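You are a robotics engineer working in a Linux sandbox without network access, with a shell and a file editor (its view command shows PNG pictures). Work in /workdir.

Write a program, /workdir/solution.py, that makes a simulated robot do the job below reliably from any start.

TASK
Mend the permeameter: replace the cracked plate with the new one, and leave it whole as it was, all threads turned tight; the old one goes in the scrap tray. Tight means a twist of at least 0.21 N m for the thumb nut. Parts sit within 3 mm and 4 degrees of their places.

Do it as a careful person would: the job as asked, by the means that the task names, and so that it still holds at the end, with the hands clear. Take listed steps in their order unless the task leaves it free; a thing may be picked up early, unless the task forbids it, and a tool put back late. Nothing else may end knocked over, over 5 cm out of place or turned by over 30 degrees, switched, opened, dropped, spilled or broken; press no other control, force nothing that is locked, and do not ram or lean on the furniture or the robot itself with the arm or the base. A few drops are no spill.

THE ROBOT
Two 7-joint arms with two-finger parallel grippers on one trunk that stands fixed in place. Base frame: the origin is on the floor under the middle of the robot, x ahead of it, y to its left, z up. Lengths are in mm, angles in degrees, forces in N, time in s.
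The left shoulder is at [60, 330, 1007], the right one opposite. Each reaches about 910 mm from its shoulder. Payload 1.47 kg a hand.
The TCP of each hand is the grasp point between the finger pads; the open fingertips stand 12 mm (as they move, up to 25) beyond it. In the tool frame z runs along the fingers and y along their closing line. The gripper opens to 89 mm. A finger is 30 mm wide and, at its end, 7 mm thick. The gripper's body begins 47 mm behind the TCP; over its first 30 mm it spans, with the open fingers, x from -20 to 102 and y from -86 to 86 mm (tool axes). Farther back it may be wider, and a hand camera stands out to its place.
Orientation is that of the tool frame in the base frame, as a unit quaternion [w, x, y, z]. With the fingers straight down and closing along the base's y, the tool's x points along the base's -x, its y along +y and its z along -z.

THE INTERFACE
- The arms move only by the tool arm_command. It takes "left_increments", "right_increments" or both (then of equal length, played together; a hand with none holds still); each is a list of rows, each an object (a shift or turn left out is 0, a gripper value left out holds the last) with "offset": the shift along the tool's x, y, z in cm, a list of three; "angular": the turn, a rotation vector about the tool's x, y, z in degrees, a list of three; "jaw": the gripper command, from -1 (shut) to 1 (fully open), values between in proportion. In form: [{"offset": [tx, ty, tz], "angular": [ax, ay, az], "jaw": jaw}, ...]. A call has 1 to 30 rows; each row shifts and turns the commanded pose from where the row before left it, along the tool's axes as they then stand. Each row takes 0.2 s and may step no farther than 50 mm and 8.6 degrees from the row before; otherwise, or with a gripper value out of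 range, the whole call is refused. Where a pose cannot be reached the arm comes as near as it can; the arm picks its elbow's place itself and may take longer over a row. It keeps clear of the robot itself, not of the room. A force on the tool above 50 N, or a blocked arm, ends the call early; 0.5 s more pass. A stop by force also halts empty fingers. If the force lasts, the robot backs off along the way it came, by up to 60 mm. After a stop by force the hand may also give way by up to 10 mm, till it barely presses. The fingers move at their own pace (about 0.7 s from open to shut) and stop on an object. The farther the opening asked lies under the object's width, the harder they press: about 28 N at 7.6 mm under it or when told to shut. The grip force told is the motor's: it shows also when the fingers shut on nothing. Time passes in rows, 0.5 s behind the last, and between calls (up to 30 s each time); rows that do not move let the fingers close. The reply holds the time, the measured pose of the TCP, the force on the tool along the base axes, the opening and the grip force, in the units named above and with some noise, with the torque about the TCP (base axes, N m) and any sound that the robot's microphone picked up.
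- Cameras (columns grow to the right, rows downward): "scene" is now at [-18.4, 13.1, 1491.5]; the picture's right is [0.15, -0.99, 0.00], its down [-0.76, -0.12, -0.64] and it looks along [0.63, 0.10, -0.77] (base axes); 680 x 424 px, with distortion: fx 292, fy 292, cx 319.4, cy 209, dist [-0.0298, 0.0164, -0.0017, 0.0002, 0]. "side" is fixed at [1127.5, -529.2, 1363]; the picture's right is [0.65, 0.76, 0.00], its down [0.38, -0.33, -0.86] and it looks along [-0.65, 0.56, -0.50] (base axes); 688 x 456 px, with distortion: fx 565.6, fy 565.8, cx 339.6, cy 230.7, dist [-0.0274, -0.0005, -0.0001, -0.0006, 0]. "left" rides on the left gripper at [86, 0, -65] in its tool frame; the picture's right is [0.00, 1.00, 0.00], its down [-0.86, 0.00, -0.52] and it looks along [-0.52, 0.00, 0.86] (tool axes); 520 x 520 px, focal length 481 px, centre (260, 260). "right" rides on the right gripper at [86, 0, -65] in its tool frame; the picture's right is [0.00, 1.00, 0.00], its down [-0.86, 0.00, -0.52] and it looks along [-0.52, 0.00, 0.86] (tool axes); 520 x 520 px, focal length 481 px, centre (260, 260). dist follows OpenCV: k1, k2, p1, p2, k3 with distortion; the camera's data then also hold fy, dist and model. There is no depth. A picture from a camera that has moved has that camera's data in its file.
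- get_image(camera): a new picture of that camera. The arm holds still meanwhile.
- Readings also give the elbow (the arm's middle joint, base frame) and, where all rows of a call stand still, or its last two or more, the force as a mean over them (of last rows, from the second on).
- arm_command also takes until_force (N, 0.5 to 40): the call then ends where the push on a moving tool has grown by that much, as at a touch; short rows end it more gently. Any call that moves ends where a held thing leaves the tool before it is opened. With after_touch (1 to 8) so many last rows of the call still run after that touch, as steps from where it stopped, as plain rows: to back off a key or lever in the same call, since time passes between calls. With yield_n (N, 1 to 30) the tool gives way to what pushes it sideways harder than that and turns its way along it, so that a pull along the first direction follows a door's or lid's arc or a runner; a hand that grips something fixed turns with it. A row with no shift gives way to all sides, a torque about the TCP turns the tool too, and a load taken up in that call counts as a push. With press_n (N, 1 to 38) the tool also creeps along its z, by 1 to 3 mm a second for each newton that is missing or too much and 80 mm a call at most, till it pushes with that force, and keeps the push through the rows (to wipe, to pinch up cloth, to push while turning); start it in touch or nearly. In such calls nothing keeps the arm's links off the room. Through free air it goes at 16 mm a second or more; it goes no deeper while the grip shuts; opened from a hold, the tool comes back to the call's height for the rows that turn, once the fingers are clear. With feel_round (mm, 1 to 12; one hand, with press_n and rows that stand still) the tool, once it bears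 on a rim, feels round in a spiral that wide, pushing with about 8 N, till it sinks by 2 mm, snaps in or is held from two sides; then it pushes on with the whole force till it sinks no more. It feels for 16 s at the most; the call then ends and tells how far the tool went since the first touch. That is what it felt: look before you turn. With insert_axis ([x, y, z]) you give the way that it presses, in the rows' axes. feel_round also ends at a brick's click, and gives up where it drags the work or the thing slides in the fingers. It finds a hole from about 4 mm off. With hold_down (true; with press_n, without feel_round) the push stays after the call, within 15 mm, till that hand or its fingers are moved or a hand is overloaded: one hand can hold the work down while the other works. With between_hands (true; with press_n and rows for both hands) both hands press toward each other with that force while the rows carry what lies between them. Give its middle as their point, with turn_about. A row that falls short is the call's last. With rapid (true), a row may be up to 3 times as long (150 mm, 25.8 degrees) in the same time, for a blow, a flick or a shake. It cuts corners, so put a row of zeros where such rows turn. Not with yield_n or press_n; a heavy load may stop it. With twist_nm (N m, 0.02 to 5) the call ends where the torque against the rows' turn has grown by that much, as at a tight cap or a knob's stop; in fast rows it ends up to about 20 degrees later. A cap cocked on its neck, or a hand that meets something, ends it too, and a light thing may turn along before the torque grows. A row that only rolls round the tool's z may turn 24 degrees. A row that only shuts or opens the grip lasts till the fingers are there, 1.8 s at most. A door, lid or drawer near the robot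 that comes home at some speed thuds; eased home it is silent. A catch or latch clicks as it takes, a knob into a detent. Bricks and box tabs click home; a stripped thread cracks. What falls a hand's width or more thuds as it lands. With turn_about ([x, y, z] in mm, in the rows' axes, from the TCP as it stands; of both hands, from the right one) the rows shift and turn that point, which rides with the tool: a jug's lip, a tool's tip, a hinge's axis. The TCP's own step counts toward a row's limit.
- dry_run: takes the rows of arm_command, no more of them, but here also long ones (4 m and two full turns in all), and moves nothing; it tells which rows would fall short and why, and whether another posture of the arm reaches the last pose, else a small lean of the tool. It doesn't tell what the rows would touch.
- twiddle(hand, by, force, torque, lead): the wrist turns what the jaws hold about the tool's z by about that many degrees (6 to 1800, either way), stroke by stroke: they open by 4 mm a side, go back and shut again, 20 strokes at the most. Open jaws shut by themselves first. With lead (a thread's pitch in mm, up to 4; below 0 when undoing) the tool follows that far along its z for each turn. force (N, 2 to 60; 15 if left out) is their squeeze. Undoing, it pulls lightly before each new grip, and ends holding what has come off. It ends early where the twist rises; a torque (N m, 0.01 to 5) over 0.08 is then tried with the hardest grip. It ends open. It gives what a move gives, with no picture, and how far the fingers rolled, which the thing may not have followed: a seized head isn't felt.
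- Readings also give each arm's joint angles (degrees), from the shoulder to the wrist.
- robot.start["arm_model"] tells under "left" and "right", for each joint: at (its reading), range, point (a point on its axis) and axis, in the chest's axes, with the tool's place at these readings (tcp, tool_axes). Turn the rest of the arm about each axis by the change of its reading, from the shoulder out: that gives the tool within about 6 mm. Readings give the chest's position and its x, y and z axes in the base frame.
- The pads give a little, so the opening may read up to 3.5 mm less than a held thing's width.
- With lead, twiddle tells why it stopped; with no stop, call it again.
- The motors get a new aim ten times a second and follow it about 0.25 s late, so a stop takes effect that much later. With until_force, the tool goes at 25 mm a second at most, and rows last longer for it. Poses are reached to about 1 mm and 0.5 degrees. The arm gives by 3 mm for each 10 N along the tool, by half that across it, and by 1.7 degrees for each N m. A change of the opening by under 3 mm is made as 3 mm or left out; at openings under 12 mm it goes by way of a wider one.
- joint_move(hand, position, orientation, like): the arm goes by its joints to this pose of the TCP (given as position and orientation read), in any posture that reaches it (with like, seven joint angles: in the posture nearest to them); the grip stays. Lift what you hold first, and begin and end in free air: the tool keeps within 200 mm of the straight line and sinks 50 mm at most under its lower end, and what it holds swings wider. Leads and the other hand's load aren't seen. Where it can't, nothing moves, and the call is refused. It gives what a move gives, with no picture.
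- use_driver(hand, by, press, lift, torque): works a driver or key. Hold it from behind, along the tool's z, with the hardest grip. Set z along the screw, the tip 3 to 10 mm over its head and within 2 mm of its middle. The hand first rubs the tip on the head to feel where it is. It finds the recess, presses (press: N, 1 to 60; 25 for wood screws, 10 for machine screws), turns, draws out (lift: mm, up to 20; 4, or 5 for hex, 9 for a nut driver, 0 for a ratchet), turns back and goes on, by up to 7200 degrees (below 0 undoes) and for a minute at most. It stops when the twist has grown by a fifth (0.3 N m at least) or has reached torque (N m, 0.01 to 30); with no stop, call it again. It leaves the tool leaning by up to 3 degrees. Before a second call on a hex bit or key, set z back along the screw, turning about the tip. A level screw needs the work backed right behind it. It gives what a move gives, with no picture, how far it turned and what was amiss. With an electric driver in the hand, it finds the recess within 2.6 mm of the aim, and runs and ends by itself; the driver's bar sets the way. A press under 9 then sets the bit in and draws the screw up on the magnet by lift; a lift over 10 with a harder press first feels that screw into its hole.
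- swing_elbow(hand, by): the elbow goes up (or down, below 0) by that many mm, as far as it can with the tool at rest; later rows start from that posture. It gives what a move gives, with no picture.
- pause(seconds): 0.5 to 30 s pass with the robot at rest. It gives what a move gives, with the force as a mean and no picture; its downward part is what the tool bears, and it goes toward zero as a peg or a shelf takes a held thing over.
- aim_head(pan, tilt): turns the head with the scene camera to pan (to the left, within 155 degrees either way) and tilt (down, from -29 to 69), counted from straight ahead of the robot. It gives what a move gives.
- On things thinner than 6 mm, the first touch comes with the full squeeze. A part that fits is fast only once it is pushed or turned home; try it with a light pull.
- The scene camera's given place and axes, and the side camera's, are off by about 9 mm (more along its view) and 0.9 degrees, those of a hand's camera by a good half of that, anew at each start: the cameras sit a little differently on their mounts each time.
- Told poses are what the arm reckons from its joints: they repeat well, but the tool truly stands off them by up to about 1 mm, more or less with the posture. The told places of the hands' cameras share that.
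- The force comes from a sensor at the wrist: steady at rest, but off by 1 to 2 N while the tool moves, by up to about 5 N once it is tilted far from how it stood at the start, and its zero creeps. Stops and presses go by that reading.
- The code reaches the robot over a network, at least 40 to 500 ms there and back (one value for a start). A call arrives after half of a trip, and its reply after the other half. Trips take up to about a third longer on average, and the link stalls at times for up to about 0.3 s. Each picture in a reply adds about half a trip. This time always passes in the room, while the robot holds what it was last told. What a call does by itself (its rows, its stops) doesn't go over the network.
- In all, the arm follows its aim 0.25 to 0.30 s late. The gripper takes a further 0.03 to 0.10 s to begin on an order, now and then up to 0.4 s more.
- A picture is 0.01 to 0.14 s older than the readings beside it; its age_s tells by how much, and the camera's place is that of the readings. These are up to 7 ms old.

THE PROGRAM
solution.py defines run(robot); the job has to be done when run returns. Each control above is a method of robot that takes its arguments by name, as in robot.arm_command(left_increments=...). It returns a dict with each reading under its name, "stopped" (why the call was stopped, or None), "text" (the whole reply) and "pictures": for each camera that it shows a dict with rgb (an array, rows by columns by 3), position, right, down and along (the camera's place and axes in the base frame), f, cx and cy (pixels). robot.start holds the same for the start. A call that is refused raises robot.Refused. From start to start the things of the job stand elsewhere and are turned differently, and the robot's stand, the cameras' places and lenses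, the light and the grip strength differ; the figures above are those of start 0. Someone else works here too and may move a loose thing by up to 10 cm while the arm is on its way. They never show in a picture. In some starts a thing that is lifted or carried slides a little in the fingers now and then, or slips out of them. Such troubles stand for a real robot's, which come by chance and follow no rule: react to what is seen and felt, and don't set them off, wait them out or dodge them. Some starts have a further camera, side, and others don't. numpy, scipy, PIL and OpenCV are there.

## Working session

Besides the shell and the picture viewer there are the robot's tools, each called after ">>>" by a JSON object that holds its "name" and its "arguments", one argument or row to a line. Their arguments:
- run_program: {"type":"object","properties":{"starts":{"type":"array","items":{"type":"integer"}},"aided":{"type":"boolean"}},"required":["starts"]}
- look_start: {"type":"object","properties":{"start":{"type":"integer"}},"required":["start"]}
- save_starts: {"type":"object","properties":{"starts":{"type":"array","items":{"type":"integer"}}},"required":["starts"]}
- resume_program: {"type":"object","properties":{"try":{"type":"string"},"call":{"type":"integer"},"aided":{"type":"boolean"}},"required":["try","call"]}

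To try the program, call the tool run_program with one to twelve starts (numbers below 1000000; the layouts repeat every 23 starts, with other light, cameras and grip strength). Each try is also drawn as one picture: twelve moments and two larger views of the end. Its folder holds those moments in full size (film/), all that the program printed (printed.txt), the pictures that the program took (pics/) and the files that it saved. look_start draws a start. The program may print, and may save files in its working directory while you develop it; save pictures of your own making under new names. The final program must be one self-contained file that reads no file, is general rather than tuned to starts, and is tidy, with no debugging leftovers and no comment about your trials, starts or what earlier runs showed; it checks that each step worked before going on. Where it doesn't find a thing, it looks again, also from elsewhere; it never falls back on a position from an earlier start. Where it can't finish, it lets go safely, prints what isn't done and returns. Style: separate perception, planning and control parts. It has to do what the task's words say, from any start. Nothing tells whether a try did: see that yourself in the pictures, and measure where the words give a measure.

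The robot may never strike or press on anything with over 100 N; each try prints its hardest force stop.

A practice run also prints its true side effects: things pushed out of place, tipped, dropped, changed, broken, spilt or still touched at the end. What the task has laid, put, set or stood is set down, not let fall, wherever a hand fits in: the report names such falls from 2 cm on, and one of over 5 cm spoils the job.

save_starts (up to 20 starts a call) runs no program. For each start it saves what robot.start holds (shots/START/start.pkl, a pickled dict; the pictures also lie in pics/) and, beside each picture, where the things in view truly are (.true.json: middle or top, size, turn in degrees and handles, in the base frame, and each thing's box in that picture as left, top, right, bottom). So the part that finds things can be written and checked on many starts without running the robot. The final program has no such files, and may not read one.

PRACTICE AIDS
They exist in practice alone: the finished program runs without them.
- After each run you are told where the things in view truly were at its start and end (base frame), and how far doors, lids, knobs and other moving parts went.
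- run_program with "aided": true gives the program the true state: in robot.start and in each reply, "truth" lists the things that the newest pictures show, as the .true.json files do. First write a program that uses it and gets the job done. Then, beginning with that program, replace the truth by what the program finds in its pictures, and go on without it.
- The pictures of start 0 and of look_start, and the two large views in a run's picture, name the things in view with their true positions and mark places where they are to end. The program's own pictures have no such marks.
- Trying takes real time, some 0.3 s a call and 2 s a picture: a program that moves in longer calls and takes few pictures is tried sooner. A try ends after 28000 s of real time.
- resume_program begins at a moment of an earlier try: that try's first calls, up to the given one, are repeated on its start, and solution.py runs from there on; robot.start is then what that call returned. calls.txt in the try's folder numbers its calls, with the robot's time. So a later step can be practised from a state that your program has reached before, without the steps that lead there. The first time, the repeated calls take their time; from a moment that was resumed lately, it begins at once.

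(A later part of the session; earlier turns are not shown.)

```bash
cd /workdir && cat src/p1* src/p2* src/p4*
```

```text
import itertools
from contextlib import suppress
from dataclasses import dataclass
from functools import cached_property

import cv2
import numpy as np
from scipy import ndimage
from scipy.spatial.transform import Rotation

# ======================================================================
# GEOMETRY (mm, degrees; a pose is a 4 x 4 matrix in the base frame)
# ======================================================================

UP = np.array([0.0, 0.0, 1.0])
FINGERS_DOWN = np.diag([-1.0, 1.0, -1.0])


def rot(vector):
    return Rotation.from_rotvec(vector, degrees=True).as_matrix()


def rotvec(matrix):
    return Rotation.from_matrix(matrix).as_rotvec(degrees=True)


def pose(position=(0.0, 0.0, 0.0), matrix=np.eye(3)):
    out = np.eye(4)
    out[:3, :3], out[:3, 3] = matrix, position
    return out


def upright(position, yaw=0.0):
    return pose(position, rot(yaw * UP))


def inverse(p):
    return pose(-p[:3, :3].T @ p[:3, 3], p[:3, :3].T)


def apply(p, points):
    return np.asarray(points) @ p[:3, :3].T + p[:3, 3]


def shifted(p, shift):
    return pose(p[:3, 3] + shift, p[:3, :3])


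def at_height(p, z):
    return shifted(p, (z - p[2, 3]) * UP)


def turned_about(p, point, vector):
    return pose(point, rot(vector)) @ pose(-np.asarray(point)) @ p


def direction(angle):
    return np.array([np.cos(np.radians(angle)), np.sin(np.radians(angle)), 0.0])


def bearing(vector):
    return float(np.degrees(np.arctan2(vector[1], vector[0])))


def wrap(angle, period=360.0):
    return (angle + period / 2) % period - period / 2


def span(a, b):
    """Level distance between two points."""
    return float(np.hypot(a[0] - b[0], a[1] - b[1]))


def yaw_of(p):
    return bearing(p[:3, 0])


def tilt_of(p):
    return float(np.degrees(np.arccos(np.clip(abs(p[2, 2]), 0.0, 1.0))))


def tool_pose(position, yaw, swing=(0.0, 0.0, 0.0)):
    """Fingers down, turned by yaw, then swung about a level rotation vector."""
    return pose(position, rot(swing) @ rot(yaw * UP) @ FINGERS_DOWN)


def yaw_and_swing(tool):
    axis = np.cross(-UP, tool[:3, 2])
    swing = axis / max(np.linalg.norm(axis), 1e-9) * tilt_of(tool)
    return bearing(-(rot(-swing) @ tool[:3, 0])), swing


def lean_toward(heading, angle):
    """The swing that points the fingers toward a compass heading."""
    return np.cross(-UP, direction(heading)) * angle

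# ======================================================================
# MODELS of the robot and of the parts (a part's origin is the middle of its underside)
# ======================================================================

SHOULDER = {"left": np.array([60.0, 330.0, 1007.0]), "right": np.array([60.0, -330.0, 1007.0])}
ARM_LENGTH, WRIST_BACK, WRIST_ASIDE = 648.9, 247.0, 76.0
CAMERA = pose([86.0, 0.0, -65.0], np.array([[0.0, -0.8554, -0.518], [1.0, 0.0, 0.0], [0.0, -0.518, 0.8554]]))
WIDE_OPEN = 89.0


def fingertip(opening):
    """How far the fingertips stand beyond the TCP; the fingers swing on links."""
    return np.sqrt(55.0 ** 2 - (35.465 - (WIDE_OPEN - opening) / 2) ** 2) - 29.34


def hand_points(opening):
    """Points on the outside of the fingers, the body and the camera, in the tool's axes."""
    fingers = [(x, sign * (opening / 2 + y), fingertip(opening) - z) for x in (-15, 0, 15) for sign in (1, -1)
               for y, z in ((0, 0), (7, 0), (12, 25), (25, 40), (42, 55))]
    across = (-36, -12, 12, 36)
    return np.array([*fingers, *itertools.product((-20, 0, 20), across, [-47]), *itertools.product(range(-60, 41, 25), across, [-90]),
                     *itertools.product((70, 92, 115), (-16, 0, 16), [-60])])


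def circle(radius, x=0.0, y=0.0, count=32):
    angle = np.arange(count) * 2 * np.pi / count
    return np.column_stack([x + radius * np.cos(angle), y + radius * np.sin(angle)])


def rectangle(length, width, x=0.0, y=0.0):
    return np.array([[1, 1], [-1, 1], [-1, -1], [1, -1]]) * [length / 2, width / 2] + [x, y]


def along_outline(outline, spacing):
    """Points along a closed outline with their unit tangents."""
    sides = np.roll(outline, -1, 0) - outline
    lengths = np.linalg.norm(sides, axis=1)
    counts = np.maximum(1, np.round(lengths / spacing)).astype(int)
    index = np.repeat(np.arange(len(outline)), counts)
    share = np.concatenate([(np.arange(n) + 0.5) / n for n in counts])
    return outline[index] + share[:, None] * sides[index], (sides / lengths[:, None])[index]


def face_points(outline, level, scales):
    """Points spread over a level face, on shrunk copies of its outline."""
    flat = np.vstack([along_outline(outline, 6.0)[0] * scale for scale in scales])
    return np.column_stack([flat, np.full(len(flat), level)])


@dataclass
class Prism:
    """An upright solid.

    `edges` names those that show well: t(op) or only its f(ar) side, s(ides), b(ottom); c if it has the part's colour.
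    """
    outline: np.ndarray
    low: float
    high: float
    edges: str = "ts"

    def moved(self, shift, edges):
        return Prism(self.outline + shift[:2], self.low + shift[2], self.high + shift[2], edges)

    @cached_property
    def faces(self):
        """Outward normals and offsets of the planes that bound it; the underside comes last."""
        hull = self.outline[cv2.convexHull(np.float32(self.outline), returnPoints=False)[:, 0]]
        sides = np.roll(hull, -1, 0) - hull
        normals = np.column_stack([sides[:, 1], -sides[:, 0], np.zeros(len(hull))]) / np.linalg.norm(sides, axis=1)[:, None]
        return np.vstack([normals, UP, -UP]), np.r_[np.sum(normals[:, :2] * hull, 1), self.high, -self.low]


@dataclass
class Shape:
    """`face` is the flat outline of one colour, at `level`, by which the part is first picked out."""
    prisms: list
    colour: str
    face: np.ndarray
    level: float
    period: float = 0.0         # its look repeats after this turn; 0 if it is round


def mark(outline, level):
    """A line on a face, such as the rim of a hole."""
    return Prism(outline, level, level, "t")


USUAL_BENCH_HEIGHT = 740.0      # only to begin the search; the true height is then seen and felt
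BASE_TOP, GASKET_TOP, PIN_TOP, POST_X, POST_TOP = 17.5, 22.0, 45.0, 50.0, 110.0
HEAD_DISC_TOP, TRAY_FLOOR = 10.3, 4.0
PITCH, THREAD_TRAVEL = 1.25, 7.3
NUT_OUTLINE = circle(15.45 + 0.65 * np.cos(np.arange(56) * np.pi / 4), count=56)
HEAD_OUTLINE = np.vstack([[[66, -16], [66, 16]], circle(29)[3:14], [[-66, 16], [-66, -16]], circle(29)[19:30]])

BASE = Shape([Prism(rectangle(132.3, 88), 0, BASE_TOP, "t"), Prism(circle(27), BASE_TOP, GASKET_TOP, "tc")]
             + [Prism(circle(4, x, count=16), BASE_TOP, POST_TOP - 1, "s") for x in (-POST_X, POST_X)]
             + [mark(circle(3.1, x, count=16), POST_TOP) for x in (-POST_X, POST_X)]
             + [Prism(circle(3, x, y, 8), BASE_TOP, PIN_TOP, "") for x in (-22, 22) for y in (-22, 22)]
             + [Prism(rectangle(176, 8), 4, 13, "")],
             "black", circle(27), GASKET_TOP, 180)
NEW_PLATE = Shape([Prism(circle(27.1), 1, 8.1, "tsb"), Prism(circle(27.1), 8.1, 8.1, "c")], "white", circle(27), 9)
OLD_PLATE = Shape([Prism(circle(27.1), 1, 8.1, "tsbc")], "brown", circle(27), 9)
RING = Shape([Prism(circle(27), 0, 40.3, "tsbc"), mark(circle(25.4), 40.3)], "brown", circle(27), 40)
HEAD = Shape([Prism(circle(29), 0, HEAD_DISC_TOP, "tsc"), Prism(rectangle(132.2, 32), 10.4, 22, "tsbc"), Prism(circle(2.55, count=12), 22, 42, "t")]
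             + [mark(circle(4.9, x, count=16), 22) for x in (-POST_X, POST_X)], "blue", HEAD_OUTLINE, 22, 180)
NUT = Shape([Prism(NUT_OUTLINE, 0, 16.2, "tsc"), mark(circle(4.3, count=14), 16.2)], "black", circle(15.5), 16.2, 360 / 7)
TRAY_OUTLINE = np.vstack([circle(7, x, y, 12)[[3 * k, 3 * k + 1, 3 * k + 2, (3 * k + 3) % 12]] for k, (x, y) in enumerate(rectangle(135.7, 100.3))])
TRAY = Shape([Prism(TRAY_OUTLINE, 0, 27.3, "tc")], "red", rectangle(150, 115), 28, 180)

TRAY_WALLS = ([Prism(rectangle(150, 4, 0, y), 0, 28) for y in (-55.5, 55.5)]
              + [Prism(rectangle(4, 115, x, 0), 0, 28) for x in (-73, 73)])
CELL_BULK = [Prism(rectangle(176, 88), 0, BASE_TOP), Prism(rectangle(134, 58), 0, POST_TOP + 3)]


@dataclass(eq=False)
class Part:
    name: str
    shape: Shape
    width: float = 0.0          # between the pads
    tips: float = 0.0           # how far over its underside the fingertips grip
    seat: tuple = (0, 0, 0)     # its place in the cell
    entry: float = 0.0          # its height in the cell when it meets the pins or posts that guide it
    place: np.ndarray = None    # where it was last seen

    @property
    def opening(self):
        return self.width + 13

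    @property
    def thin(self):
        return self.shape.level < 10


def cell_shape(stack, untouched=False):
    """The base with these parts on it. Once a part has been moved, its edges no longer tell where the base is."""
    top = next((part for part in reversed(stack) if part.shape is not NUT), Part("base", BASE))
    prisms = [prism.moved(np.zeros(3), prism.edges.replace("c", "") if stack else prism.edges) for prism in BASE.prisms]
    for part in stack:
        for prism in part.shape.prisms:
            edges = "" if part is not top else prism.edges if untouched else "c" * ("c" in prism.edges)
            prisms.append(prism.moved(part.seat, edges))
    return Shape(prisms, top.shape.colour, top.shape.face, top.seat[2] + top.shape.level, 180)
# ======================================================================
# PLANNING
# ======================================================================

TRAVEL_HEIGHT = 172.0       # of the empty hand over the bench: it then clears the cell
CARRY_HEIGHT = 35.0         # of a held part: it clears the tray, and has not far to fall should it slip
ROLLS = (180, 160, 200, 140, 220, 120, 240, 100, 260, 80, 280, 60, 300)     # at 180 the hand's camera points outward
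LEANS = tuple(range(0, 34, 2))
DETOURS = (0, 45, -45, 90, -90, 140, -140)
NEAREST_REACH = 380.0       # from the shoulder
LEAST_SLACK = -14.0         # as much as leaning the hand makes up for at a nut
MAP_STEP = 4.0


def azimuth(side, point):
    return bearing(point - SHOULDER[side])


def slack(side, tool):
    """How far the arm is from its full stretch at this pose."""
    axis = tool[:3, 2]
    arm = tool[:3, 3] - WRIST_BACK * axis - SHOULDER[side]
    along = arm @ axis
    return ARM_LENGTH - np.hypot(along, np.linalg.norm(arm - along * axis) - WRIST_ASIDE)


def in_reach(side, tool, pivot):
    """The pose, leaned outward about a point by as much as the arm needs to reach it."""
    for _ in range(40):
        if slack(side, tool) < 5:
            tool = turned_about(tool, pivot, lean_toward(azimuth(side, pivot), 1.0))
    return tool


def raised_to(side, tool, z):
    tool = at_height(tool, z)
    return in_reach(side, tool, tool[:3, 3])


def aloft(side, tool, level):
    """The pose, raised to travel over a bench at this level."""
    return raised_to(side, tool, max(level + TRAVEL_HEIGHT, tool[2, 3]))


def rest_pose(side, roll):
    """Up and to the side, out of the other arm's way and of the head's view."""
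    point = SHOULDER[side] + [270, np.copysign(100, SHOULDER[side][1]), 113]
    return tool_pose(point, azimuth(side, point) + np.clip(roll, 60, 300))


def way(side, roll, corners, step, turn):
    """Poses along straight legs, turning the way round that keeps the wrist, now at this roll, off its limit."""
    tools = [corners[0]]
    for start, end in zip(corners, corners[1:]):
        (yaw0, swing0), (yaw1, swing1) = yaw_and_swing(start), yaw_and_swing(end)
        now, then = azimuth(side, start[:3, 3]) + roll, azimuth(side, end[:3, 3])
        yaw0, yaw1 = now + wrap(yaw0 - now), then + (yaw1 - then) % 360
        shift = end[:3, 3] - start[:3, 3]
        if abs(wrap(yaw1 - yaw0)) < 3 and np.linalg.norm(shift[:2]) < 10:
            yaw1 = yaw0 + wrap(yaw1 - yaw0)
        count = int(max(np.linalg.norm(shift) / step, np.hypot(yaw1 - yaw0, np.linalg.norm(swing1 - swing0)) / turn)) + 1
        tools += [tool_pose(start[:3, 3] + t * shift, yaw0 + t * (yaw1 - yaw0), swing0 + t * (swing1 - swing0))
                  for t in np.arange(1, count + 1) / count]
        roll = yaw1 - then
    return tools


def view_pose(side, target, level, distance, roll, pitch=0.0, aside=0.0):
    """A pose from which the hand's camera looks at a point, or a little aside of it; None if there is none."""
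    yaw = azimuth(side, target) + roll
    turn = tool_pose((0, 0, 0), yaw, lean_toward(yaw, pitch))
    for away in np.arange(distance, distance + 130, 10):
        tool = in_reach(side, shifted(turn, target - apply(turn @ CAMERA, [aside, 0, away])), target)
        if tool[2, 3] > level + TRAVEL_HEIGHT - 10:
            return tool if slack(side, tool) >= 5 and tilt_of(tool) < 36 else None
    return None


def views_all_round(side, target, level, backward):
    views = [(220, 50, 0, 30), (190, 115, 12, -30), (230, 180, -8, 0), (190, 245, 12, 30), (220, 310, -8, -30)]
    return [view_pose(side, target, level, *view) for view in views[::-1 if backward else 1]]


def nominal_hold(part, lean=0.0):
    """The part's pose in the tool's axes, when gripped with the fingers leaning about their closing line."""
    tool, tip = tool_pose((0, 0, 0), 0.0, lean_toward(180, lean)), fingertip(part.width)
    pinch, lowest = apply(tool, [[-min(0.4 * lean, 8), 0, tip], [-15, 0, tip]])
    return inverse(shifted(tool, [-pinch[0], 0, part.tips - lowest[2]]))


def tipped(held, lean):
    """The hold with which a plate is leaned further than it was gripped, its lower edge on the floor."""
    return held @ inverse(turned_about(np.eye(4), [27, 0, 0], lean_toward(180, lean)))


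def tool_for(side, held, point, roll):
    """The tool's pose when the part that it holds stands at a point."""
    return upright(point, azimuth(side, point) + roll) @ inverse(held)


def tool_over(side, part, held, point, yaw):
    """As `tool_for`, but by the hand's yaw; at the arm's full stretch, hand and part lean a little."""
    return in_reach(side, upright(point, yaw) @ inverse(held), point + (part.tips + 6) * UP)


def rolls_along(side, place):
    """The rolls at which the pads are parallel to a thing's long side, the easiest first."""
    roll = (yaw_of(place) - azimuth(side, place[:3, 3])) % 180
    return sorted((r for r in (roll, roll + 180) if 40 <= r <= 320), key=lambda r: abs(r - 180))


def lean_needed(side, part, point):
    fits = (lean for lean in LEANS if slack(side, tool_for(side, nominal_hold(part, lean), point, 180)) >= 7)
    return next(fits, np.inf)


def nut_slack(side, cell):
    """The arm's slack where it has to lift the farther nut straight off its post."""
    return min(slack(side, tool_pose(apply(cell, [x, 0, POST_TOP + 35]), 0.0)) for x in (-POST_X, POST_X))


def drawn_near(side, cell):
    """The place to which the cell has to be slid for this arm to work on it."""
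    while nut_slack(side, cell) < 3:
        cell = shifted(cell, -direction(azimuth(side, cell[:3, 3])))
    return cell


def gaps(points, solids):
    """How far each point is from the solids, given as (pose, prisms), or from the room below them."""
    least = np.full(len(points), np.inf)
    for place, prisms in solids:
        local = apply(inverse(place), points)
        for normals, offsets in (prism.faces for prism in prisms):
            least = np.minimum(least, (local @ normals[:-1].T - offsets[:-1]).max(1))
    return least


class Bench:
    """What is known of the bench and of the things on it."""

    def __init__(self):
        self.nuts = [Part("thumb nut", NUT, 31, 3.0, (x, 0, 93), POST_TOP) for x in (POST_X, -POST_X)]
        self.head = Part("head", HEAD, 32, 12.5, (0, 0, 71), POST_TOP - HEAD_DISC_TOP)
        self.ring = Part("soil ring", RING, 54, 16.0, (0, 0, 31), PIN_TOP)
        self.old_plate = Part("cracked plate", OLD_PLATE, 54, 0.5, (0, 0, GASKET_TOP), PIN_TOP)
        self.new_plate = Part("new plate", NEW_PLATE, 54, 0.5, (0, 0, GASKET_TOP), PIN_TOP)
        self.tray = Part("scrap tray", TRAY)
        self.stack = [self.old_plate, self.ring, self.head, *self.nuts]     # what is on the base, from the bottom up
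        self.loose = [self.new_plate, self.tray]                            # what stands on the bench
        self.cell = Part("cell", cell_shape(self.stack, untouched=True))
        self.level = USUAL_BENCH_HEIGHT
        self.grid = None
        self.room = self.inland = self.headroom = None      # maps of the distance to anything, to the edge, and to unknown things

    def seat_of(self, part):
        return self.cell.place @ pose(part.seat)

    def in_tray(self, point):
        return self.tray.place is not None and bool(np.all(np.abs(apply(inverse(self.tray.place), point)[:2]) < [55, 38]))

    def standing(self, part, place):
        """The pose, brought to the height of the bench or of the tray's floor."""
        return at_height(place, self.level + TRAY_FLOOR * (part is not self.tray and self.in_tray(place[:3, 3])))

    def others(self, *but):
        return [(part.place, TRAY_WALLS if part is self.tray else part.shape.prisms)
                for part in self.loose if part not in but and part.place is not None]

    def solids(self, *but):
        return [(self.cell.place, CELL_BULK)] + self.others(*but)

    def cell_solid(self):
        return self.cell.place, cell_shape(self.stack).prisms

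    def screens(self, sought):
        """The things that are high enough to hide something."""
        return self.others(sought, self.old_plate, self.new_plate, *self.nuts)

    def may_stand(self, part, point):
        """A thing can't stand within the cell, and one nut is not to be taken for the other."""
        twins = [(other.place, other.shape.prisms) for other in self.loose if other is not part and other.shape is part.shape]
        return part is self.cell or gaps(point[None], twins + [self.cell_solid()])[0] > 5

    def chart(self, close_ups, overview):
        """Map the bare top, and whatever else stands on it, from pictures taken round the cell."""
        self.grid = level_grid(self.cell.place[:3, 3], 560, MAP_STEP, self.level)
        apart = gaps(self.grid.reshape(-1, 3), self.solids()).reshape(self.grid.shape[:2])
        start = (apart > 15) & (np.linalg.norm(self.grid - self.cell.place[:3, 3], axis=2) < 110)
        for picture in (*close_ups, overview):
            picture.screens += [(self.cell.place, self.cell.shape.prisms)] + self.others()
        near = sum(plain_votes(picture, self.grid, start) for picture in close_ups)
        votes = near + 0.5 * plain_votes(overview, self.grid, start)
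        bare = (votes > 0) & ndimage.binary_dilation(near > 0, iterations=3)
        strange = ndimage.binary_opening((votes < 0) & (apart > 35) & np.maximum.accumulate(bare, axis=1), iterations=7)
        top = cv2.fillConvexPoly(np.zeros(bare.shape, np.uint8), cv2.convexHull(cv2.findNonZero(np.uint8(bare | (apart < 20)))), 1)
        self.room, self.inland = (ndimage.distance_transform_edt(area) * MAP_STEP for area in (bare, top))
        self.headroom = (ndimage.distance_transform_edt(~strange) - ndimage.distance_transform_edt(strange)) * MAP_STEP

    def read(self, layer, points):
        cells = (points[:, :2] - self.grid[0, 0, :2]) / MAP_STEP
        return ndimage.map_coordinates(layer, cells.T[::-1], order=1)

    def rule_out(self, point):
        self.room = np.minimum(self.room, np.maximum(np.linalg.norm(self.grid - point, axis=2) - 30, 0))

    def clearance(self, tool, part, solids):
        """Room round the open hand. Unknown things are taken to rise steeply; they count against a pose but don't forbid it."""
        points = apply(tool, hand_points(part.opening))
        unknown = np.min(self.read(self.headroom, points) + 0.5 * (points[:, 2] - self.level))
        return min(gaps(points, solids).min(), max(unknown, 1.0))

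    def plan_reach(self, side, part, holds, point, rolls, solids):
        """The first hold and pose in reach with room for the hand, else the roomiest; None if there is none."""
        best, most = None, 0.0
        for held, roll in itertools.product(holds, rolls):
            tool = tool_for(side, held, point, roll)
            room = self.clearance(tool, part, solids) if slack(side, tool) >= 6 else 0.0
            if room >= 8:
                return held, tool
            if room > most:
                best, most = (held, tool), room
        return best

    def plan_grip(self, side, part, leans):
        rolls = rolls_along(side, part.place) if part.shape is HEAD else ROLLS
        return self.plan_reach(side, part, [nominal_hold(part, lean) for lean in leans], part.place[:3, 3], rolls, self.solids(part))

    def plan_scrap(self, side, held):
        point = apply(self.tray.place, TRAY_FLOOR * UP)
        return self.plan_reach(side, self.old_plate, [tipped(held, lean) for lean in LEANS[:8]], point, ROLLS, self.solids())

    def plan_cell(self, side, part, point, held=None):
        """In the cell the fingers pass between the pins, across the line of the posts."""
        yaw = azimuth(side, self.cell.place[:3, 3]) + rolls_along(side, self.cell.place)[0]
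        return tool_over(side, part, nominal_hold(part) if held is None else held, point, yaw)

    def lane(self, point, shape):
        """The strip of bench that a part passes over between the cell and a point."""
        line, width = point - self.cell.place[:3, 3], 2 * np.linalg.norm(shape.face, axis=1).max()
        return upright(point - line / 2, bearing(line)), [Prism(rectangle(np.linalg.norm(line), width), 0, 1)]

    def plan_parking(self, side, part, held, taker):
        """A pose at which to set a held part down, if possible out of the way of the parts that leave the cell after it."""
        spots, lanes = [], []
        for later in self.stack:
            if later is self.old_plate:
                lanes += [self.lane(other.place[:3, 3], later.shape) for other in (self.tray, self.new_plate)]
            elif not later.thin and (plan := self.free_place(side, later, nominal_hold(later), side, spots, lanes)):
                spots.append((plan[0] @ nominal_hold(later), later.shape.prisms))
                lanes.append(self.lane(plan[1], later.shape))
        plans = (self.free_place(side, part, held, taker, *kept) for kept in ((spots, lanes), (spots, []), ([], [])))
        return next(filter(None, plans), None)

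    def free_place(self, side, part, held, taker, spots, lanes):
        """The tool's pose and the point for a part on bare top, where the taker's arm can grip it from straight above.

        Places that both arms reach are kept for handing the plates over.
        """
        points, cell = self.grid[::2, ::2][self.room[::2, ::2] > 25], self.cell.place[:3, 3]
        far = {name: np.linalg.norm(points[:, :2] - shoulder[:2], axis=1) for name, shoulder in SHOULDER.items()}
        solids, rim = self.solids(part) + spots, face_points(part.shape.face, 1.0, [1])
        radius, size = np.linalg.norm(rim, axis=1).min(), np.linalg.norm(rim, axis=1).max()
        cost = np.linalg.norm(points - cell, axis=1)
        if part is self.new_plate:
            cost += np.linalg.norm(points - part.place[:3, 3], axis=1)
        else:
            shared = np.maximum(*far.values())
            cost += np.maximum(760 - shared if taker == side else 3 * (shared - 680), 0)
        cost += 40 * sum(gaps(cell + share * (points - cell), self.others(part)) < size + 8 for share in np.arange(0.2, 1, 0.15))
        holds = [tipped(held, lean) for lean in LEANS[:5]] if part.thin else [held]
        for apart, margin in ((40, 30), (30, 20), (20, 10)):
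            good = (gaps(points, solids) > radius + apart) & (self.read(self.room, points) > radius + margin)
            good &= (far[taker] > NEAREST_REACH) & (far[taker] < 700) & (far[side] < 800) & (gaps(points, lanes) > radius + 8)
            for hold, point in itertools.product(holds, points[good][np.argsort(cost[good])]):
                for roll in ROLLS[:9]:
                    tool = tool_for(side, hold, point, roll)
                    outline = apply(upright(point, azimuth(side, point) + roll), rim)
                    if (slack(side, tool) >= 12 and self.read(self.room, outline).min() >= margin and gaps(outline, lanes).min() >= 8
                            and gaps(outline, solids).min() >= apart and self.clearance(tool, part, solids) >= apart / 2):
                        return tool, point
        return None

    def lowest_safe(self, points):
        """How low each point may be as it passes over the bench."""
        height = np.clip(2 * (8 - self.read(self.headroom, points)), CARRY_HEIGHT, TRAVEL_HEIGHT)
        for place, prisms in [self.cell_solid()] + self.others():
            local = apply(inverse(place), points)
            for prism in prisms:
                normals, offsets = prism.faces
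                over = (local @ normals[:-2].T - offsets[:-2]).max(1) < 14
                height[over] = np.maximum(height[over], prism.high + 9)
        return self.level + height

    def hazard(self, side, part, points):
        """How bad it is to carry a part over each point: should it slip, it is to land flat on the bench."""
        points = points * [1, 1, 0] + self.level * UP
        cramped = np.linalg.norm(points[:, :2] - SHOULDER[side][:2], axis=1) < NEAREST_REACH - 70
        return 1.0 * (gaps(points, self.others(part)) < 12) + 4.0 * ((self.read(self.inland, points) < 15) | cramped)

    def plan_carry(self, side, roll, part, held, start, goal):
        """A low way for a held part, round other things and, if that is lower, between the posts; it ends over the goal."""
        underside = apply(held, np.vstack([face_points(prism.outline, prism.low, (1, 0.5)) for prism in part.shape.prisms]))
        points, cell = np.vstack([underside, hand_points(part.width)]), self.cell.place
        gates = [[shifted(end, y * cell[:3, 1]) if span(end[:3, 3], cell[:3, 3]) < 20 else end for end in (start, goal)] for y in (0, -85, 85)]
        best, least = None, np.inf
        for (first, last), detour in itertools.product(gates, DETOURS):
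            tools = way(side, roll, [start, first, last, goal], 12.0, 6.0)
            line = (last - first)[:3, 3] * [1, 1, 0]
            shares = np.clip([(tool - first)[:3, 3] @ line / (line @ line + 1) for tool in tools], 0, 1)
            tools = [shifted(tool, detour * np.sin(np.pi * share) * direction(bearing(line) + 90)) for tool, share in zip(tools, shares)]
            for _ in range(2):
                swept = np.vstack([apply(tool, points) for tool in tools])
                lifts = (self.lowest_safe(swept) - swept[:, 2]).reshape(len(tools), -1).max(1)
                heights = ndimage.maximum_filter1d(lifts + [tool[2, 3] for tool in tools], 3)
                tools = [raised_to(side, tool, z) for tool, z in zip(tools, heights)]
            cost = sum((span(a[:3, 3], b[:3, 3]) + 1) * (1 + 8 * self.hazard(side, part, apply(b, underside)).max()
                                                         + ((b @ held)[2, 3] - self.level) / 15 + tilt_of(b @ held) / 3)
                       for a, b in zip(tools, tools[1:]))
            if cost < least:
                best, least = tools, cost
        return best
```

```bash
cd /workdir && cat src/p3* && cat dev/wrap.py && cat dev/lg.sh
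```

```text
# ======================================================================
# PERCEPTION
# ======================================================================

SEARCH_REACH = 130.0


def finger_boxes(opening):
    return [Prism(rectangle(34, 46, 0, sign * (opening / 2 + 22.5)), -50, fingertip(opening) + 1.5, "") for sign in (1, -1)]


def hidden(eye, points, prisms):
    """Which of the points the prisms hide from the eye; all in the prisms' frame."""
    rays = points - eye
    ends = 1 - 0.8 / np.linalg.norm(rays, axis=1)
    out = np.zeros(len(points), bool)
    for prism in prisms:
        if prism.high <= prism.low:
            continue
        normals, offsets = prism.faces
        rate = rays @ normals.T
        cut = (offsets - 0.3 - normals @ eye) / np.where(np.abs(rate) < 1e-9, 1e-9, rate)
        enter = np.where(rate < 0, cut, 0).max(1)
        leave = np.where(rate >= 0, cut, np.inf).min(1)
        out |= enter < np.minimum(leave, ends)
    return out


class Picture:
    """A picture with its camera. `screens` are (pose, prisms) known to stand in the view; `cast` is the camera's tint."""

    def __init__(self, data, tcp=None, opening=None, mount=np.eye(4), cast=None):
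        axes = Rotation.from_matrix(np.column_stack([data["right"], data["down"], data["along"]])).as_matrix()
        self.told, self.screens = pose(data["position"], axes), []
        if tcp is not None:
            self.tool = pose(tcp, axes @ CAMERA[:3, :3].T)
            self.told, self.screens = self.tool @ CAMERA, [(self.tool, finger_boxes(opening))]
        self.camera = self.told @ mount
        self.focal = np.array([data["f"], data.get("fy", data["f"])])
        self.centre = np.array([data["cx"], data["cy"]])
        self.distortion = np.array(data.get("dist", np.zeros(5)), float)
        self.rgb = cv2.GaussianBlur(np.float32(data["rgb"]), (0, 0), 0.7)
        self.tones, self.cast = self._tones(cv2.GaussianBlur(self.rgb, (0, 0), 0.8), cast)
        self.colours = {}
        self.grain = float(np.median(np.linalg.norm(self.rgb[:, 2:] - self.rgb[:, :-2], axis=2))) / 2

    @staticmethod
    def _tones(rgb, cast):
        """Log brightness, red over green and red over blue, counted from the grey of the bench; and that grey's tint."""
        log = np.log(rgb + 4)
        tones = np.dstack([log.mean(2), log[..., 0] - log[..., 1], log[..., 0] - log[..., 2]])
        sample = tones[::3, ::3].reshape(-1, 3)
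        tint = np.abs(sample[:, 1:] - (np.median(sample[:, 1:], 0) if cast is None else cast)).max(1)
        greys = sample[tint <= max(0.25, np.percentile(tint, 2))]
        grey = np.median(greys[greys[:, 0] > np.percentile(greys[:, 0], 70) - 0.5], 0)
        return tones - grey, grey[1:] if cast is None else cast

    def project(self, points):
        local = apply(inverse(self.camera), points)
        x, y = np.moveaxis(local[..., :2] / np.maximum(local[..., 2:], 1.0), -1, 0)
        k1, k2, p1, p2, k3 = self.distortion
        r2 = np.minimum(x * x + y * y, 4.0)
        gain = 1 + r2 * (k1 + r2 * (k2 + r2 * k3))
        bent = np.stack([x * gain + 2 * p1 * x * y + p2 * (r2 + 2 * x * x), y * gain + p1 * (r2 + 2 * y * y) + 2 * p2 * x * y], -1)
        return bent * self.focal + self.centre

    def shows(self, points, margin=3):
        pixels = self.project(points)
        out = np.all((pixels >= margin) & (pixels <= np.array(self.rgb.shape[1::-1]) - 1 - margin), axis=1)
        for place, prisms in self.screens:
            back = inverse(place)
            out[out] = ~hidden(apply(back, self.camera[:3, 3]), apply(back, points[out]), prisms)
        return out

    @staticmethod
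    def sample(layer, pixels):
        return cv2.remap(layer, np.float32(pixels), None, cv2.INTER_LINEAR, borderMode=cv2.BORDER_REPLICATE)

    def colour(self, name):
        """How much each pixel looks like the named colour, from 0 to 1."""
        if name in self.colours:
            return self.colours[name]
        light, red, warm = np.moveaxis(self.tones, -1, 0)

        def above(value, limit, width):
            return np.clip((value - limit) / width + 0.5, 0, 1)

        self.colours[name] = np.float32({
            "blue": lambda: above(-warm, 0.5, 0.3),
            "red": lambda: above(red, 0.62, 0.2),
            "brown": lambda: above(warm, 0.33, 0.15) * above(-red, -0.55, 0.1),
            "black": lambda: above(-light, 0.45, 0.3) * above(-np.abs(warm), -0.3, 0.15),
            "dark": lambda: above(-light, 0.25, 0.2) * above(-np.abs(warm), -0.3, 0.15),
            "white": lambda: above(light, 0.1, 0.25) * above(warm, 0.07, 0.08) * above(-warm, -0.32, 0.1),
            "pale": lambda: above(light, -0.6, 0.3) * above(-np.abs(warm - 0.17), -0.18, 0.1),
        }[name]())
        return self.colours[name]


def visible_edges(picture, shape, place, rough=False):
    """Points and tangents, in the part's frame, of the edges that the picture should show.

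    If `rough`, only the outline of what has the part's colour.
    """
    eye = apply(inverse(place), picture.camera[:3, 3])
    pixel = np.linalg.norm(eye - shape.level * UP) / picture.focal[0]
    points, tangents = [np.zeros((0, 3))], [np.zeros((0, 3))]
    for prism in shape.prisms:
        wanted = prism.edges if not rough else "fsb" if "c" in prism.edges else ""
        flat, along = along_outline(prism.outline, 6 * pixel)
        scale = (prism.high - prism.low) / (pixel * np.linalg.norm(eye - prism.high * UP))
        wall = scale * np.sum((eye[:2] - flat) * along[:, ::-1] * [1, -1], 1)
        for name, level, keep in (("t", prism.high, (wall <= 0.5) | (wall > 4)), ("f", prism.high, wall <= 0.5), ("b", prism.low, wall > 0.5)):
            if name in wanted:
                points.append(np.column_stack([flat[keep], np.full(keep.sum(), level)]))
                tangents.append(np.column_stack([along[keep], np.zeros(keep.sum())]))
        middle = prism.outline.mean(0) - eye[:2]
        angle = wrap(np.degrees(np.arctan2(*(prism.outline - eye[:2]).T[::-1])) - bearing(middle))
        count = int(scale * np.linalg.norm(middle) / 6)
        if "s" in wanted and count and np.ptp(angle) < 150:
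            levels = prism.low + (np.arange(count) + 0.5) / count * (prism.high - prism.low)
            for corner, sign in ((angle.argmin(), 1), (angle.argmax(), -1)):
                points.append(np.column_stack([np.tile(prism.outline[corner], (count, 1)), levels]))
                tangents.append(np.tile(sign * UP, (count, 1)))
    points, tangents = np.vstack(points), np.vstack(tangents)
    keep = picture.shows(apply(place, points)) & ~hidden(eye, points, shape.prisms)
    return points[keep], tangents[keep]


def edge_offsets(picture, pixels, normals, window, colour=None):
    """Along each outward normal: the way to the likeliest edge within about `window` pixels, and its weight.

    With a colour, only a place where that colour ends counts as an edge.
    """
    steps = np.arange(-np.ceil(2 * window) - 2, np.ceil(2 * window) + 3)
    line = pixels[:, None] + steps[:, None] * normals[:, None]
    across = (normals[:, ::-1] * [1, -1])[:, None]
    layer = picture.colour(colour) if colour else picture.rgb
    profile = np.mean([picture.sample(layer, line + k * across) for k in (-1.2, 0, 1.2)], 0)
    drop = (profile[:, :-2] - profile[:, 2:]) / 2
    slope, floor = (drop, 0.05) if colour else (np.linalg.norm(drop, axis=2), 1.0 + 1.5 * picture.grain)
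    before, peak, after, steps = slope[:, :-2], slope[:, 1:-1], slope[:, 2:], steps[2:-2]
    merit = (peak >= before) * (peak > after) * np.sqrt(np.maximum(peak - floor, 0)) * np.exp(-0.5 * (steps / window) ** 2)
    best = np.arange(len(pixels)), merit.argmax(1)
    bend = np.minimum(before[best] - 2 * peak[best] + after[best], -1e-6)
    offset = steps[best[1]] + np.clip(0.5 * (before[best] - after[best]) / bend, -0.5, 0.5)
    return offset, (merit[best] > 0) * np.clip((peak[best] - floor) / (2 * floor), 0, 1)


def twist(vector):
    return pose(vector[:3], rot(vector[3:]))


@dataclass
class Fit:
    place: np.ndarray
    mount: np.ndarray
    support: float      # the share of the model's edges that were found where they should be
    edges: int


def fit_edges(pictures, shape, guess, spread, mount_spread=np.zeros(6), rough=False):
    """Shift the part (and, if allowed, the camera on its mount) till its edges lie on those of the pictures.

    The spreads say how far each of x, y, z and the three turns may be off, in the part's or camera's axes.
    A rough guess is first drawn to the outline of the part's colour.
    """
    prior = 1 / np.maximum(np.r_[spread, mount_spread], 1e-4) ** 2
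    state, found, total = np.zeros(12), 0, 0
    mount = inverse(pictures[0].told) @ pictures[0].camera
    rounds = [(w, shape.colour) for w in (20, 14, 10, 6, 4)] if rough else [(6, None), (4, None)]
    for window, colour in rounds + [(w, None) for w in (3, 2.5, 2, 1.5, 1.2, 1.2)]:
        normal, pull = np.diag(prior), -prior * state
        place, found, total = guess @ twist(state[:6]), 0, 0
        for picture in pictures:
            picture.camera = picture.told @ mount @ twist(state[6:])
            points, tangents = visible_edges(picture, shape, place, bool(colour))
            if not len(points):
                continue
            world = apply(place, points)
            pixels = picture.project(world)
            normals = (picture.project(apply(place, points + 0.1 * tangents)) - pixels)[:, ::-1] * [-1, 1]
            normals /= np.maximum(np.linalg.norm(normals, axis=1, keepdims=True), 1e-9)
            offset, weight = edge_offsets(picture, pixels, normals, window, colour)
            found, total = found + np.sum((weight > 0) * (np.abs(offset) < 1.5)), total + len(points)
            local = apply(inverse(picture.camera), world)
            by_camera = np.column_stack([normals, -np.sum(normals * local[:, :2], 1) / local[:, 2]]) * picture.focal[0] / local[:, 2:]
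            by_part = by_camera @ picture.camera[:3, :3].T @ place[:3, :3]
            slopes = np.hstack([by_part, np.radians(np.cross(points, by_part)), -by_camera, -np.radians(np.cross(local, by_camera))])
            weight = weight / (1 + (offset / (0.7 * window)) ** 2) / (16 if colour else 4)
            normal, pull = normal + slopes.T @ (weight[:, None] * slopes), pull + slopes.T @ (weight * offset)
        state += np.linalg.solve(normal, pull)
    return Fit(guess @ twist(state[:6]), mount @ twist(state[6:]), found / max(total, 1), total)


def level_grid(middle, reach, step, z):
    """Points of a level square, indexed [y, x]."""
    offsets = np.arange(-reach, reach + step / 2, step)
    x, y = np.meshgrid(middle[0] + offsets, middle[1] + offsets)
    return np.dstack([x, y, np.full_like(x, z)])


def stamp(outline, yaw, step, grow=0.0):
    """A turned outline, grown by a margin, as a mask on a grid."""
    half = int((np.linalg.norm(outline, axis=1).max() + 14) / step) + 1
    corners = outline @ rot(yaw * UP)[:2, :2].T / step + half
    mask = cv2.fillPoly(np.zeros((2 * half + 1,) * 2, np.uint8), [np.int32(np.round(corners * 16))], 1, shift=4)
    return ndimage.distance_transform_edt(mask == 0) * step <= grow


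def blobs(picture, shape, floor, middle, reach, count=3):
    """The likeliest places of a part standing at height `floor`, by the colour and outline of its face."""
    step = max(2.0, reach / 100)
    grid = level_grid(middle, reach + 80, step, floor + shape.level)
    seen = np.float32(picture.shows(grid.reshape(-1, 3)).reshape(grid.shape[:2]))
    colour = picture.sample(picture.colour(shape.colour), picture.project(grid)) * seen

    def mean_over(mask):
        kernel = np.float32(mask) / mask.sum()
        share = cv2.filter2D(seen, -1, kernel, borderType=cv2.BORDER_CONSTANT)
        return cv2.filter2D(colour, -1, kernel, borderType=cv2.BORDER_CONSTANT) / np.maximum(share, 0.2), share

    yaws = np.arange(0, 180, 7.5) if shape.period == 180 else [0.0]
    scores = []
    for yaw in yaws:
        inside, share = mean_over(stamp(shape.face, yaw, step))
        around, _ = mean_over(stamp(shape.face, yaw, step, 12) & ~stamp(shape.face, yaw, step, 2))
        scores.append((inside - around) * np.clip(share / 0.7, 0, 1))
    best, turn = np.max(scores, 0), np.argmax(scores, 0)
    best[np.linalg.norm(grid[..., :2] - middle[:2], axis=2) > reach] = 0
    found = []
    while len(found) < count and best.max() > 0.25:
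        cell = np.unravel_index(best.argmax(), best.shape)
        found.append((float(best[cell]), upright(grid[cell] - shape.level * UP, yaws[turn[cell]])))
        best[np.linalg.norm(grid - grid[cell], axis=2) < 1.5 * np.linalg.norm(shape.face, axis=1).min()] = 0
    return found


def purity(picture, shape, place):
    """How much of the part's visible face has the part's colour; white may lie in shade, and black may gleam."""
    points = face_points(shape.face, shape.level, (0.5, 0.65, 0.8))
    eye = apply(inverse(place), picture.camera[:3, 3])
    points = apply(place, points[picture.shows(apply(place, points)) & ~hidden(eye, points, shape.prisms)])
    if len(points) < 8:
        return 0.0
    colour = picture.colour({"white": "pale", "black": "dark"}.get(shape.colour, shape.colour))
    return float(picture.sample(colour, picture.project(points)[None]).mean())


def best_fit(picture, shape, guesses, spread, rough=False):
    """The best of the fits from several guesses, or None if none has both the edges and the colour."""
    if shape is NUT:
        guesses = [guess @ upright((0, 0, 0), turn) for guess in guesses for turn in (0, 17, 34)]
    fits = [fit_edges([picture], shape, guess, spread, rough=rough) for guess in guesses]
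    fits = [fit for fit in fits if fit.edges >= 22 and fit.support > 0.62 and purity(picture, shape, fit.place) > 0.55]
    return max(fits, key=lambda fit: fit.support, default=None)


def find(picture, shape, expected, reach, depth=0.3, possible=lambda point: True):
    """Where an upright part stands, within `reach` of where it is expected; None if it is not seen.

    `depth` is how far its height may seem to be off; `possible` tells whether it can stand at a point.
    """
    spread = [6, 6, depth, 0, 0, 10 if shape.period else 0]
    fit = best_fit(picture, shape, [expected], spread)
    if fit is None or fit.support < 0.85 or not possible(fit.place[:3, 3]):
        fits = [fit]
        for _, place in blobs(picture, shape, expected[2, 3], expected[:3, 3], reach):
            hidden_turn = shape.period == 180 and len(shape.face) == len(BASE.face)
            turns = np.arange(0, 180, 10) if hidden_turn else [0]
            fits.append(best_fit(picture, shape, [place @ upright((0, 0, 0), turn) for turn in turns], spread, True))
        fits = [f for f in fits if f and possible(f.place[:3, 3])]
        fit = max(fits, key=lambda f: f.support - span(f.place[:3, 3], expected[:3, 3]) / 1000, default=None)
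    if fit is None:
        return None
    turn = wrap(yaw_of(fit.place) - yaw_of(expected), shape.period) if shape.period else 0.0
    return upright(fit.place[:3, 3], yaw_of(expected) + turn)


def find_whole(picture, shape, expected, reach):
    """As `find`, but only if most of the thing is in the picture."""
    place = find(picture, shape, expected, reach)
    rim = face_points(shape.face, shape.level, [1])
    return place if place is not None and picture.shows(apply(place, rim)).mean() > 0.7 else None


def find_cell(picture, stacks, expected):
    """Where the cell stands, if it is seen with one of these stacks of parts on it."""
    shape, spread = cell_shape(stacks[0]), [3, 3, 0, 0, 0, 3]
    fit = fit_edges([picture], shape, expected, spread)
    if fit.support < 0.9:
        guesses = [fit.place @ upright((x, y, 0), turn) for x, y in circle(5, count=6) for turn in (-3, 3)]
        fit = max([fit] + [fit_edges([picture], shape, guess, spread) for guess in guesses], key=lambda f: f.support)
    if fit.edges >= 50 and fit.support > 0.75:
        return fit.place
    places = (find(picture, cell_shape(stack), expected, SEARCH_REACH) for stack in stacks)
    return next((place for place in places if place is not None), None)


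def find_on_cell(picture, part, seat):
    """The pose of a part that lies on the cell, be it seated or caught higher up; None if it is not there."""
    spread = [3, 3, 3, 3, 3, 10 if part.shape.period else 0]
    fit = best_fit(picture, part.shape, [seat], spread)
    if fit is None or fit.support < 0.8:
        rises = np.linspace(0, part.entry - part.seat[2], 5)
        fits = [fit, best_fit(picture, part.shape, [shifted(seat, rise * UP) for rise in rises], [8, 8, 4, 8, 8, spread[5]], True)]
        fit = max((f for f in fits if f), key=lambda f: f.support, default=None)
    if fit is None:
        return None
    height, play = (fit.place[2, 3], 3) if part.shape is NUT else (seat[2, 3], 0)
    if abs(fit.place[2, 3] - height) < 2.5 and tilt_of(fit.place) < 4:
        level = best_fit(picture, part.shape, [upright([*fit.place[:2, 3], height], yaw_of(fit.place))], [3, 3, play, 0, 0, spread[5]])
        if level is not None and level.support > fit.support - 0.1:
            return level.place
    return fit.place


def find_in_hand(picture, shape, held):
    """A gripped part's pose in the tool's axes, given how it was thought to sit; None if it is not made out.

    The pads leave it free only to slide between them and to tip about their closing line.
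    """
    guess, yaw = picture.tool @ held, {HEAD.period: 2, NUT.period: 10}.get(shape.period, 0)
    slides = [(x, 0, z) for x in (0, -4, 4) for z in (0, -3, -6, -9, 3)]
    best, needed = None, 0.0
    for shifts, tips in ((slides[:1], [0]), (slides, [0]), (slides, [-20, -12, -5, 5, 12, 20])):
        guesses = [guess @ pose(shift, rot([0, tip, 0])) for shift in shifts for tip in tips]
        spread = [3, 1.5, 3, 0, 5 * any(tips), yaw]
        fit = best_fit(picture, shape, guesses, spread)
        if fit is not None and fit.support > needed + 0.1 * any(tips):
            best, needed = fit_edges([picture], shape, fit.place, spread), fit.support
        if needed > 0.82:
            break
    if best is None:
        return None
    change = inverse(guess) @ best.place
    tip = np.degrees(np.arctan2(change[0, 2], change[2, 2]))
    return held @ pose(change[:3, 3], rot([0, tip, 0])) @ upright((0, 0, 0), yaw_of(change) if shape is HEAD else 0.0)


def calibrate(pictures, places, shape):
    """The camera's true seat on the hand, and the part's pose, from views all round and what each of them found."""
    rows = [np.hstack([np.eye(3), -picture.told[:3, :3]]) for picture in pictures] + [np.eye(6)[3:] / 20]
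    values = [apply(place, shape.level * UP) for place in places] + [np.zeros(3)]
    solution = np.linalg.lstsq(np.vstack(rows), np.concatenate(values), rcond=None)[0]
    for picture in pictures:
        picture.camera = picture.told @ pose(solution[3:])
    yaw = yaw_of(places[0]) + np.mean([wrap(yaw_of(place) - yaw_of(places[0]), 180) for place in places])
    return fit_edges(pictures, shape, upright(solution[:3] - shape.level * UP, yaw), [4, 4, 4, 0, 0, 3],
                     [4, 4, 6, 0.6, 0.6, 0.6], rough=True)


def plain_votes(picture, grid, start):
    """+1 where the picture shows bare top joined to the cells marked `start`, -1 where it shows anything else."""
    pixels = picture.project(grid)
    seen = picture.shows(grid.reshape(-1, 3)).reshape(grid.shape[:2])
    smooth = cv2.GaussianBlur(picture.tones, (0, 0), max(1.0, picture.focal[0] / 240)) * [1, 3, 3]
    slope = np.sqrt(sum(np.sum(np.gradient(smooth, axis=k) ** 2, 2) for k in (0, 1)))
    slope = picture.sample(cv2.dilate(np.float32(slope), np.ones((3, 3))), pixels)
    tones = picture.sample(np.float32(smooth), pixels)
    if not np.any(seen & start):
        return np.zeros(grid.shape[:2])
    like = np.abs(tones - np.median(tones[seen & start], 0)).max(2) < 0.33
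    plain = ndimage.binary_opening(seen & like & (slope < 0.006 + 2.2 * np.median(slope[seen & start])), iterations=2)
    labels, _ = ndimage.label(plain)
    joined = np.isin(labels, labels[plain & start])
    return np.where(joined, 1.0, -1.0) * ndimage.binary_erosion(seen, iterations=3)



# ---------------------------------------------------------------- development wrapper
import pickle, time, sys, traceback, builtins
np.set_printoptions(suppress=True, linewidth=220, precision=1)
_LOG = open('log.txt', 'w', buffering=1)
_S = dict(n=0, pic=0, truth={}, t0=time.time(), clock=0, job=None)
def _log(*a): builtins.print(*a, file=_LOG)
def print(*a):
    _log('#####', '%.0fs' % _S['clock'], *a)
    if a and (a[0].startswith('  ') or a[0].startswith(('Not', 'The'))): builtins.print('%.0fs' % _S['clock'], *a)
def _where():
    f = sys._getframe(2); out = []
    while f:
        if f.f_code.co_name in ('attempt',): break
        if not f.f_code.co_name.startswith(('_', '<')) and f.f_code.co_name not in ('call', 'play', 'picture', 'wrapped'): out.append(f.f_code.co_name)
        f = f.f_back
    return '<'.join(out[:4])
def _rel():
    h = [t for t in _S['truth'] or [] if t['name'] == 'cell base']
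    ns = sorted([t for t in _S['truth'] or [] if t['name'] == 'thumb nut' and 830 < t['centre'][2] < 852], key=lambda t: t['centre'][0] + t['centre'][1] * 0.37)
    return [int(wrap(t['yaw'] - h[0]['yaw'])) for t in ns] if h else []
def _nuts():
    r = _rel()
    return ' N%s' % r if r else ''
class _Robot:
    def __init__(s, r): s.r = r; s.start = r.start; s.Refused = r.Refused
    def __getattr__(s, name):
        def wrapped(**k):
            rep = getattr(s.r, name)(**k); _S['n'] += 1
            if 'truth' in rep: _S['truth'] = rep['truth']
            if name == 'get_image':
                _log('%d get_image %s  [%s]' % (_S['n'], k['camera'], _where())); return rep
            _S['clock'] = rep.get('clock', 0)
            side = k.get('hand') or ('left' if 'left_increments' in k else 'right')
            rows = k.get(side + '_increments')
            opt = {a: b for a, b in k.items() if not a.endswith('increments') and a != 'hand'}
            what = name if rows is None else 'jaw' if 'jaw' in rows[0] else 'idle' if not rows[0] else '%drows' % len(rows)
            extra = [l for l in rep['text'].split('\n') if not l.startswith(('left', 'right', 'chest', 'head', 'clock')) and l.strip()]
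            _log('%d %.0fs %s %s %s p%s F%s Mz %.2f w %.1f g %.0f J7 %.0f %s [%s]' % (_S['n'], _S['clock'], side[0], what, opt or '', np.array(rep[side + '_position']), np.array(rep[side + '_wrist_force']), rep[side + '_moment'][2],
                 rep[side + '_grip_width'], rep[side + '_gripper_force'], rep[side + '_joint angles'][6], ' | '.join(extra)[:400] + _nuts() + (' JOINTS %s %s' % (rep[side + '_joint angles'], rep['text'][-300:].replace('\n', ' ')) if 'out of reach' in rep['text'] or name == 'joint_move' else ''), _where()))
            return rep
        return wrapped
_Pinit = Picture.__init__
def _init(s, data, tcp=None, opening=None, mount=np.eye(4), cast=None):
    _Pinit(s, data, tcp, opening, mount, cast); s.n = _S['n']; s.truth = _S['truth']
    pickle.dump(dict(tcp=tcp, w=opening, mount=mount, cast=cast, truth=_S['truth']), open('p%03d.pkl' % s.n, 'wb'))
Picture.__init__ = _init
_NAMES = {id(NUT): 'thumb nut', id(HEAD): 'cell head', id(RING): 'brass soil ring', id(OLD_PLATE): 'cracked plate', id(NEW_PLATE): 'new plate', id(TRAY): 'scrap'}
def _desc(pic, shape, place):
    name = _NAMES.get(id(shape), 'cell')
    if place is None: return '%s NONE' % name
    s = '%s at %s yaw %.1f tilt %.1f' % (name, place[:3, 3], yaw_of(place), tilt_of(place))
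    try:
        f = fit_edges([pic], shape, place, np.zeros(6)); s += ' sup %.2f/%d pur %.2f' % (f.support, f.edges, purity(pic, shape, place))
    except Exception as e: s += ' ?%r' % e
    ts = [t for t in pic.truth or [] if t['name'] == (name if name != 'cell' else 'cell base')]
    if ts:
        g = lambda t: np.array(t.get('centre') or t.get('top'))
        t = min(ts, key=lambda t: span(g(t), place[:3, 3])); c = g(t) - (direction(t['yaw']) * 10.6 if name == 'cell' else 0)
        s += '  ERR %s z %.1f' % (place[:2, 3] - c[:2], place[2, 3] - t.get('foot_top_z', [740])[0]) + (' yaw %.1f' % wrap(yaw_of(place) - t['yaw'], 180) if shape.period == 180 else '') + (' ttilt %s' % t['tilt'] if t.get('tilt') else '')
    return s
def _spy(name, shape_of, place_of):
    fn = globals()[name]
    def spied(pic, *a, **k):
        _S['depth'] = _S.get('depth', 0) + 1
        out = fn(pic, *a, **k); _S['depth'] -= 1
        if not _S['depth']:
            pickle.dump((name, pic.n, [(p, [(q.outline, q.low, q.high) for q in ps]) for p, ps in pic.screens], None if out is None else place_of(pic, out),
                         [(q.outline, q.low, q.high, q.edges) for q in shape_of(a).prisms], [x for x in a if isinstance(x, np.ndarray)]), _FITS); _FITS.flush()
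            _log('      %s #%d: %s' % (name, pic.n, _desc(pic, shape_of(a), None if out is None else place_of(pic, out))),
                 '' if name != 'find_in_hand' or out is None else 'held %s change %s' % (out[:3, 3], out[:3, 3] - a[1][:3, 3]))
        return out
    globals()[name] = spied
_FITS = open('fits.pkl', 'wb')
_spy('find', lambda a: a[0], lambda p, o: o)
_spy('find_cell', lambda a: cell_shape(a[0][0]), lambda p, o: o)
_spy('find_on_cell', lambda a: a[0].shape, lambda p, o: o)
_spy('find_in_hand', lambda a: a[0], lambda p, o: p.tool @ o)
_cal = calibrate
def calibrate(pictures, places, shape):
    f = _cal(pictures, places, shape); _log('      calibrate', len(pictures), 'mount', f.mount[:3, 3], rotvec(f.mount[:3, :3]), 'sup %.2f' % f.support, f.place[:3, 3]); return f
_chart = Bench.chart
def _chart2(s, *a):
    _chart(s, *a); pickle.dump((s.grid, s.room, s.headroom, s.cell.place, [p.place for p in s.loose]), open('map.pkl', 'wb'))
Bench.chart = _chart2
_run = run
def run(robot):
    try: _run(_Robot(robot))
    except Exception:
        _log(traceback.format_exc()); builtins.print(traceback.format_exc()[-900:])
    builtins.print('calls', _S['n'], 'sim', _S['clock'], 'real %.0f' % (time.time() - _S['t0']))
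#!/bin/bash
# lg.sh RUN PATTERN BEFORE AFTER [NTH]
f=/workdir/runs/$1/log.txt; n=$(grep -n -E "$2" $f | sed -n "${5:-1}p" | cut -d: -f1)
sed -n "$((n-$3>0?n-$3:1)),$((n+$4))p" $f | sed -E 's/stopped in row ([0-9]+) \((left|right) hand\): the force on the tool changed by as much as was asked; the commanded pose now lies on the row.s line, as far along as the tool got/TOUCH \1/; s/\{.until_force.: ([0-9.]+)\}/u\1/; s/; the commanded pose is now the measured one//; s/  +/ /g' | grep -v -E "idle.*\[(look|touch_down)|get_image" | cut -c1-${W:-210}
```

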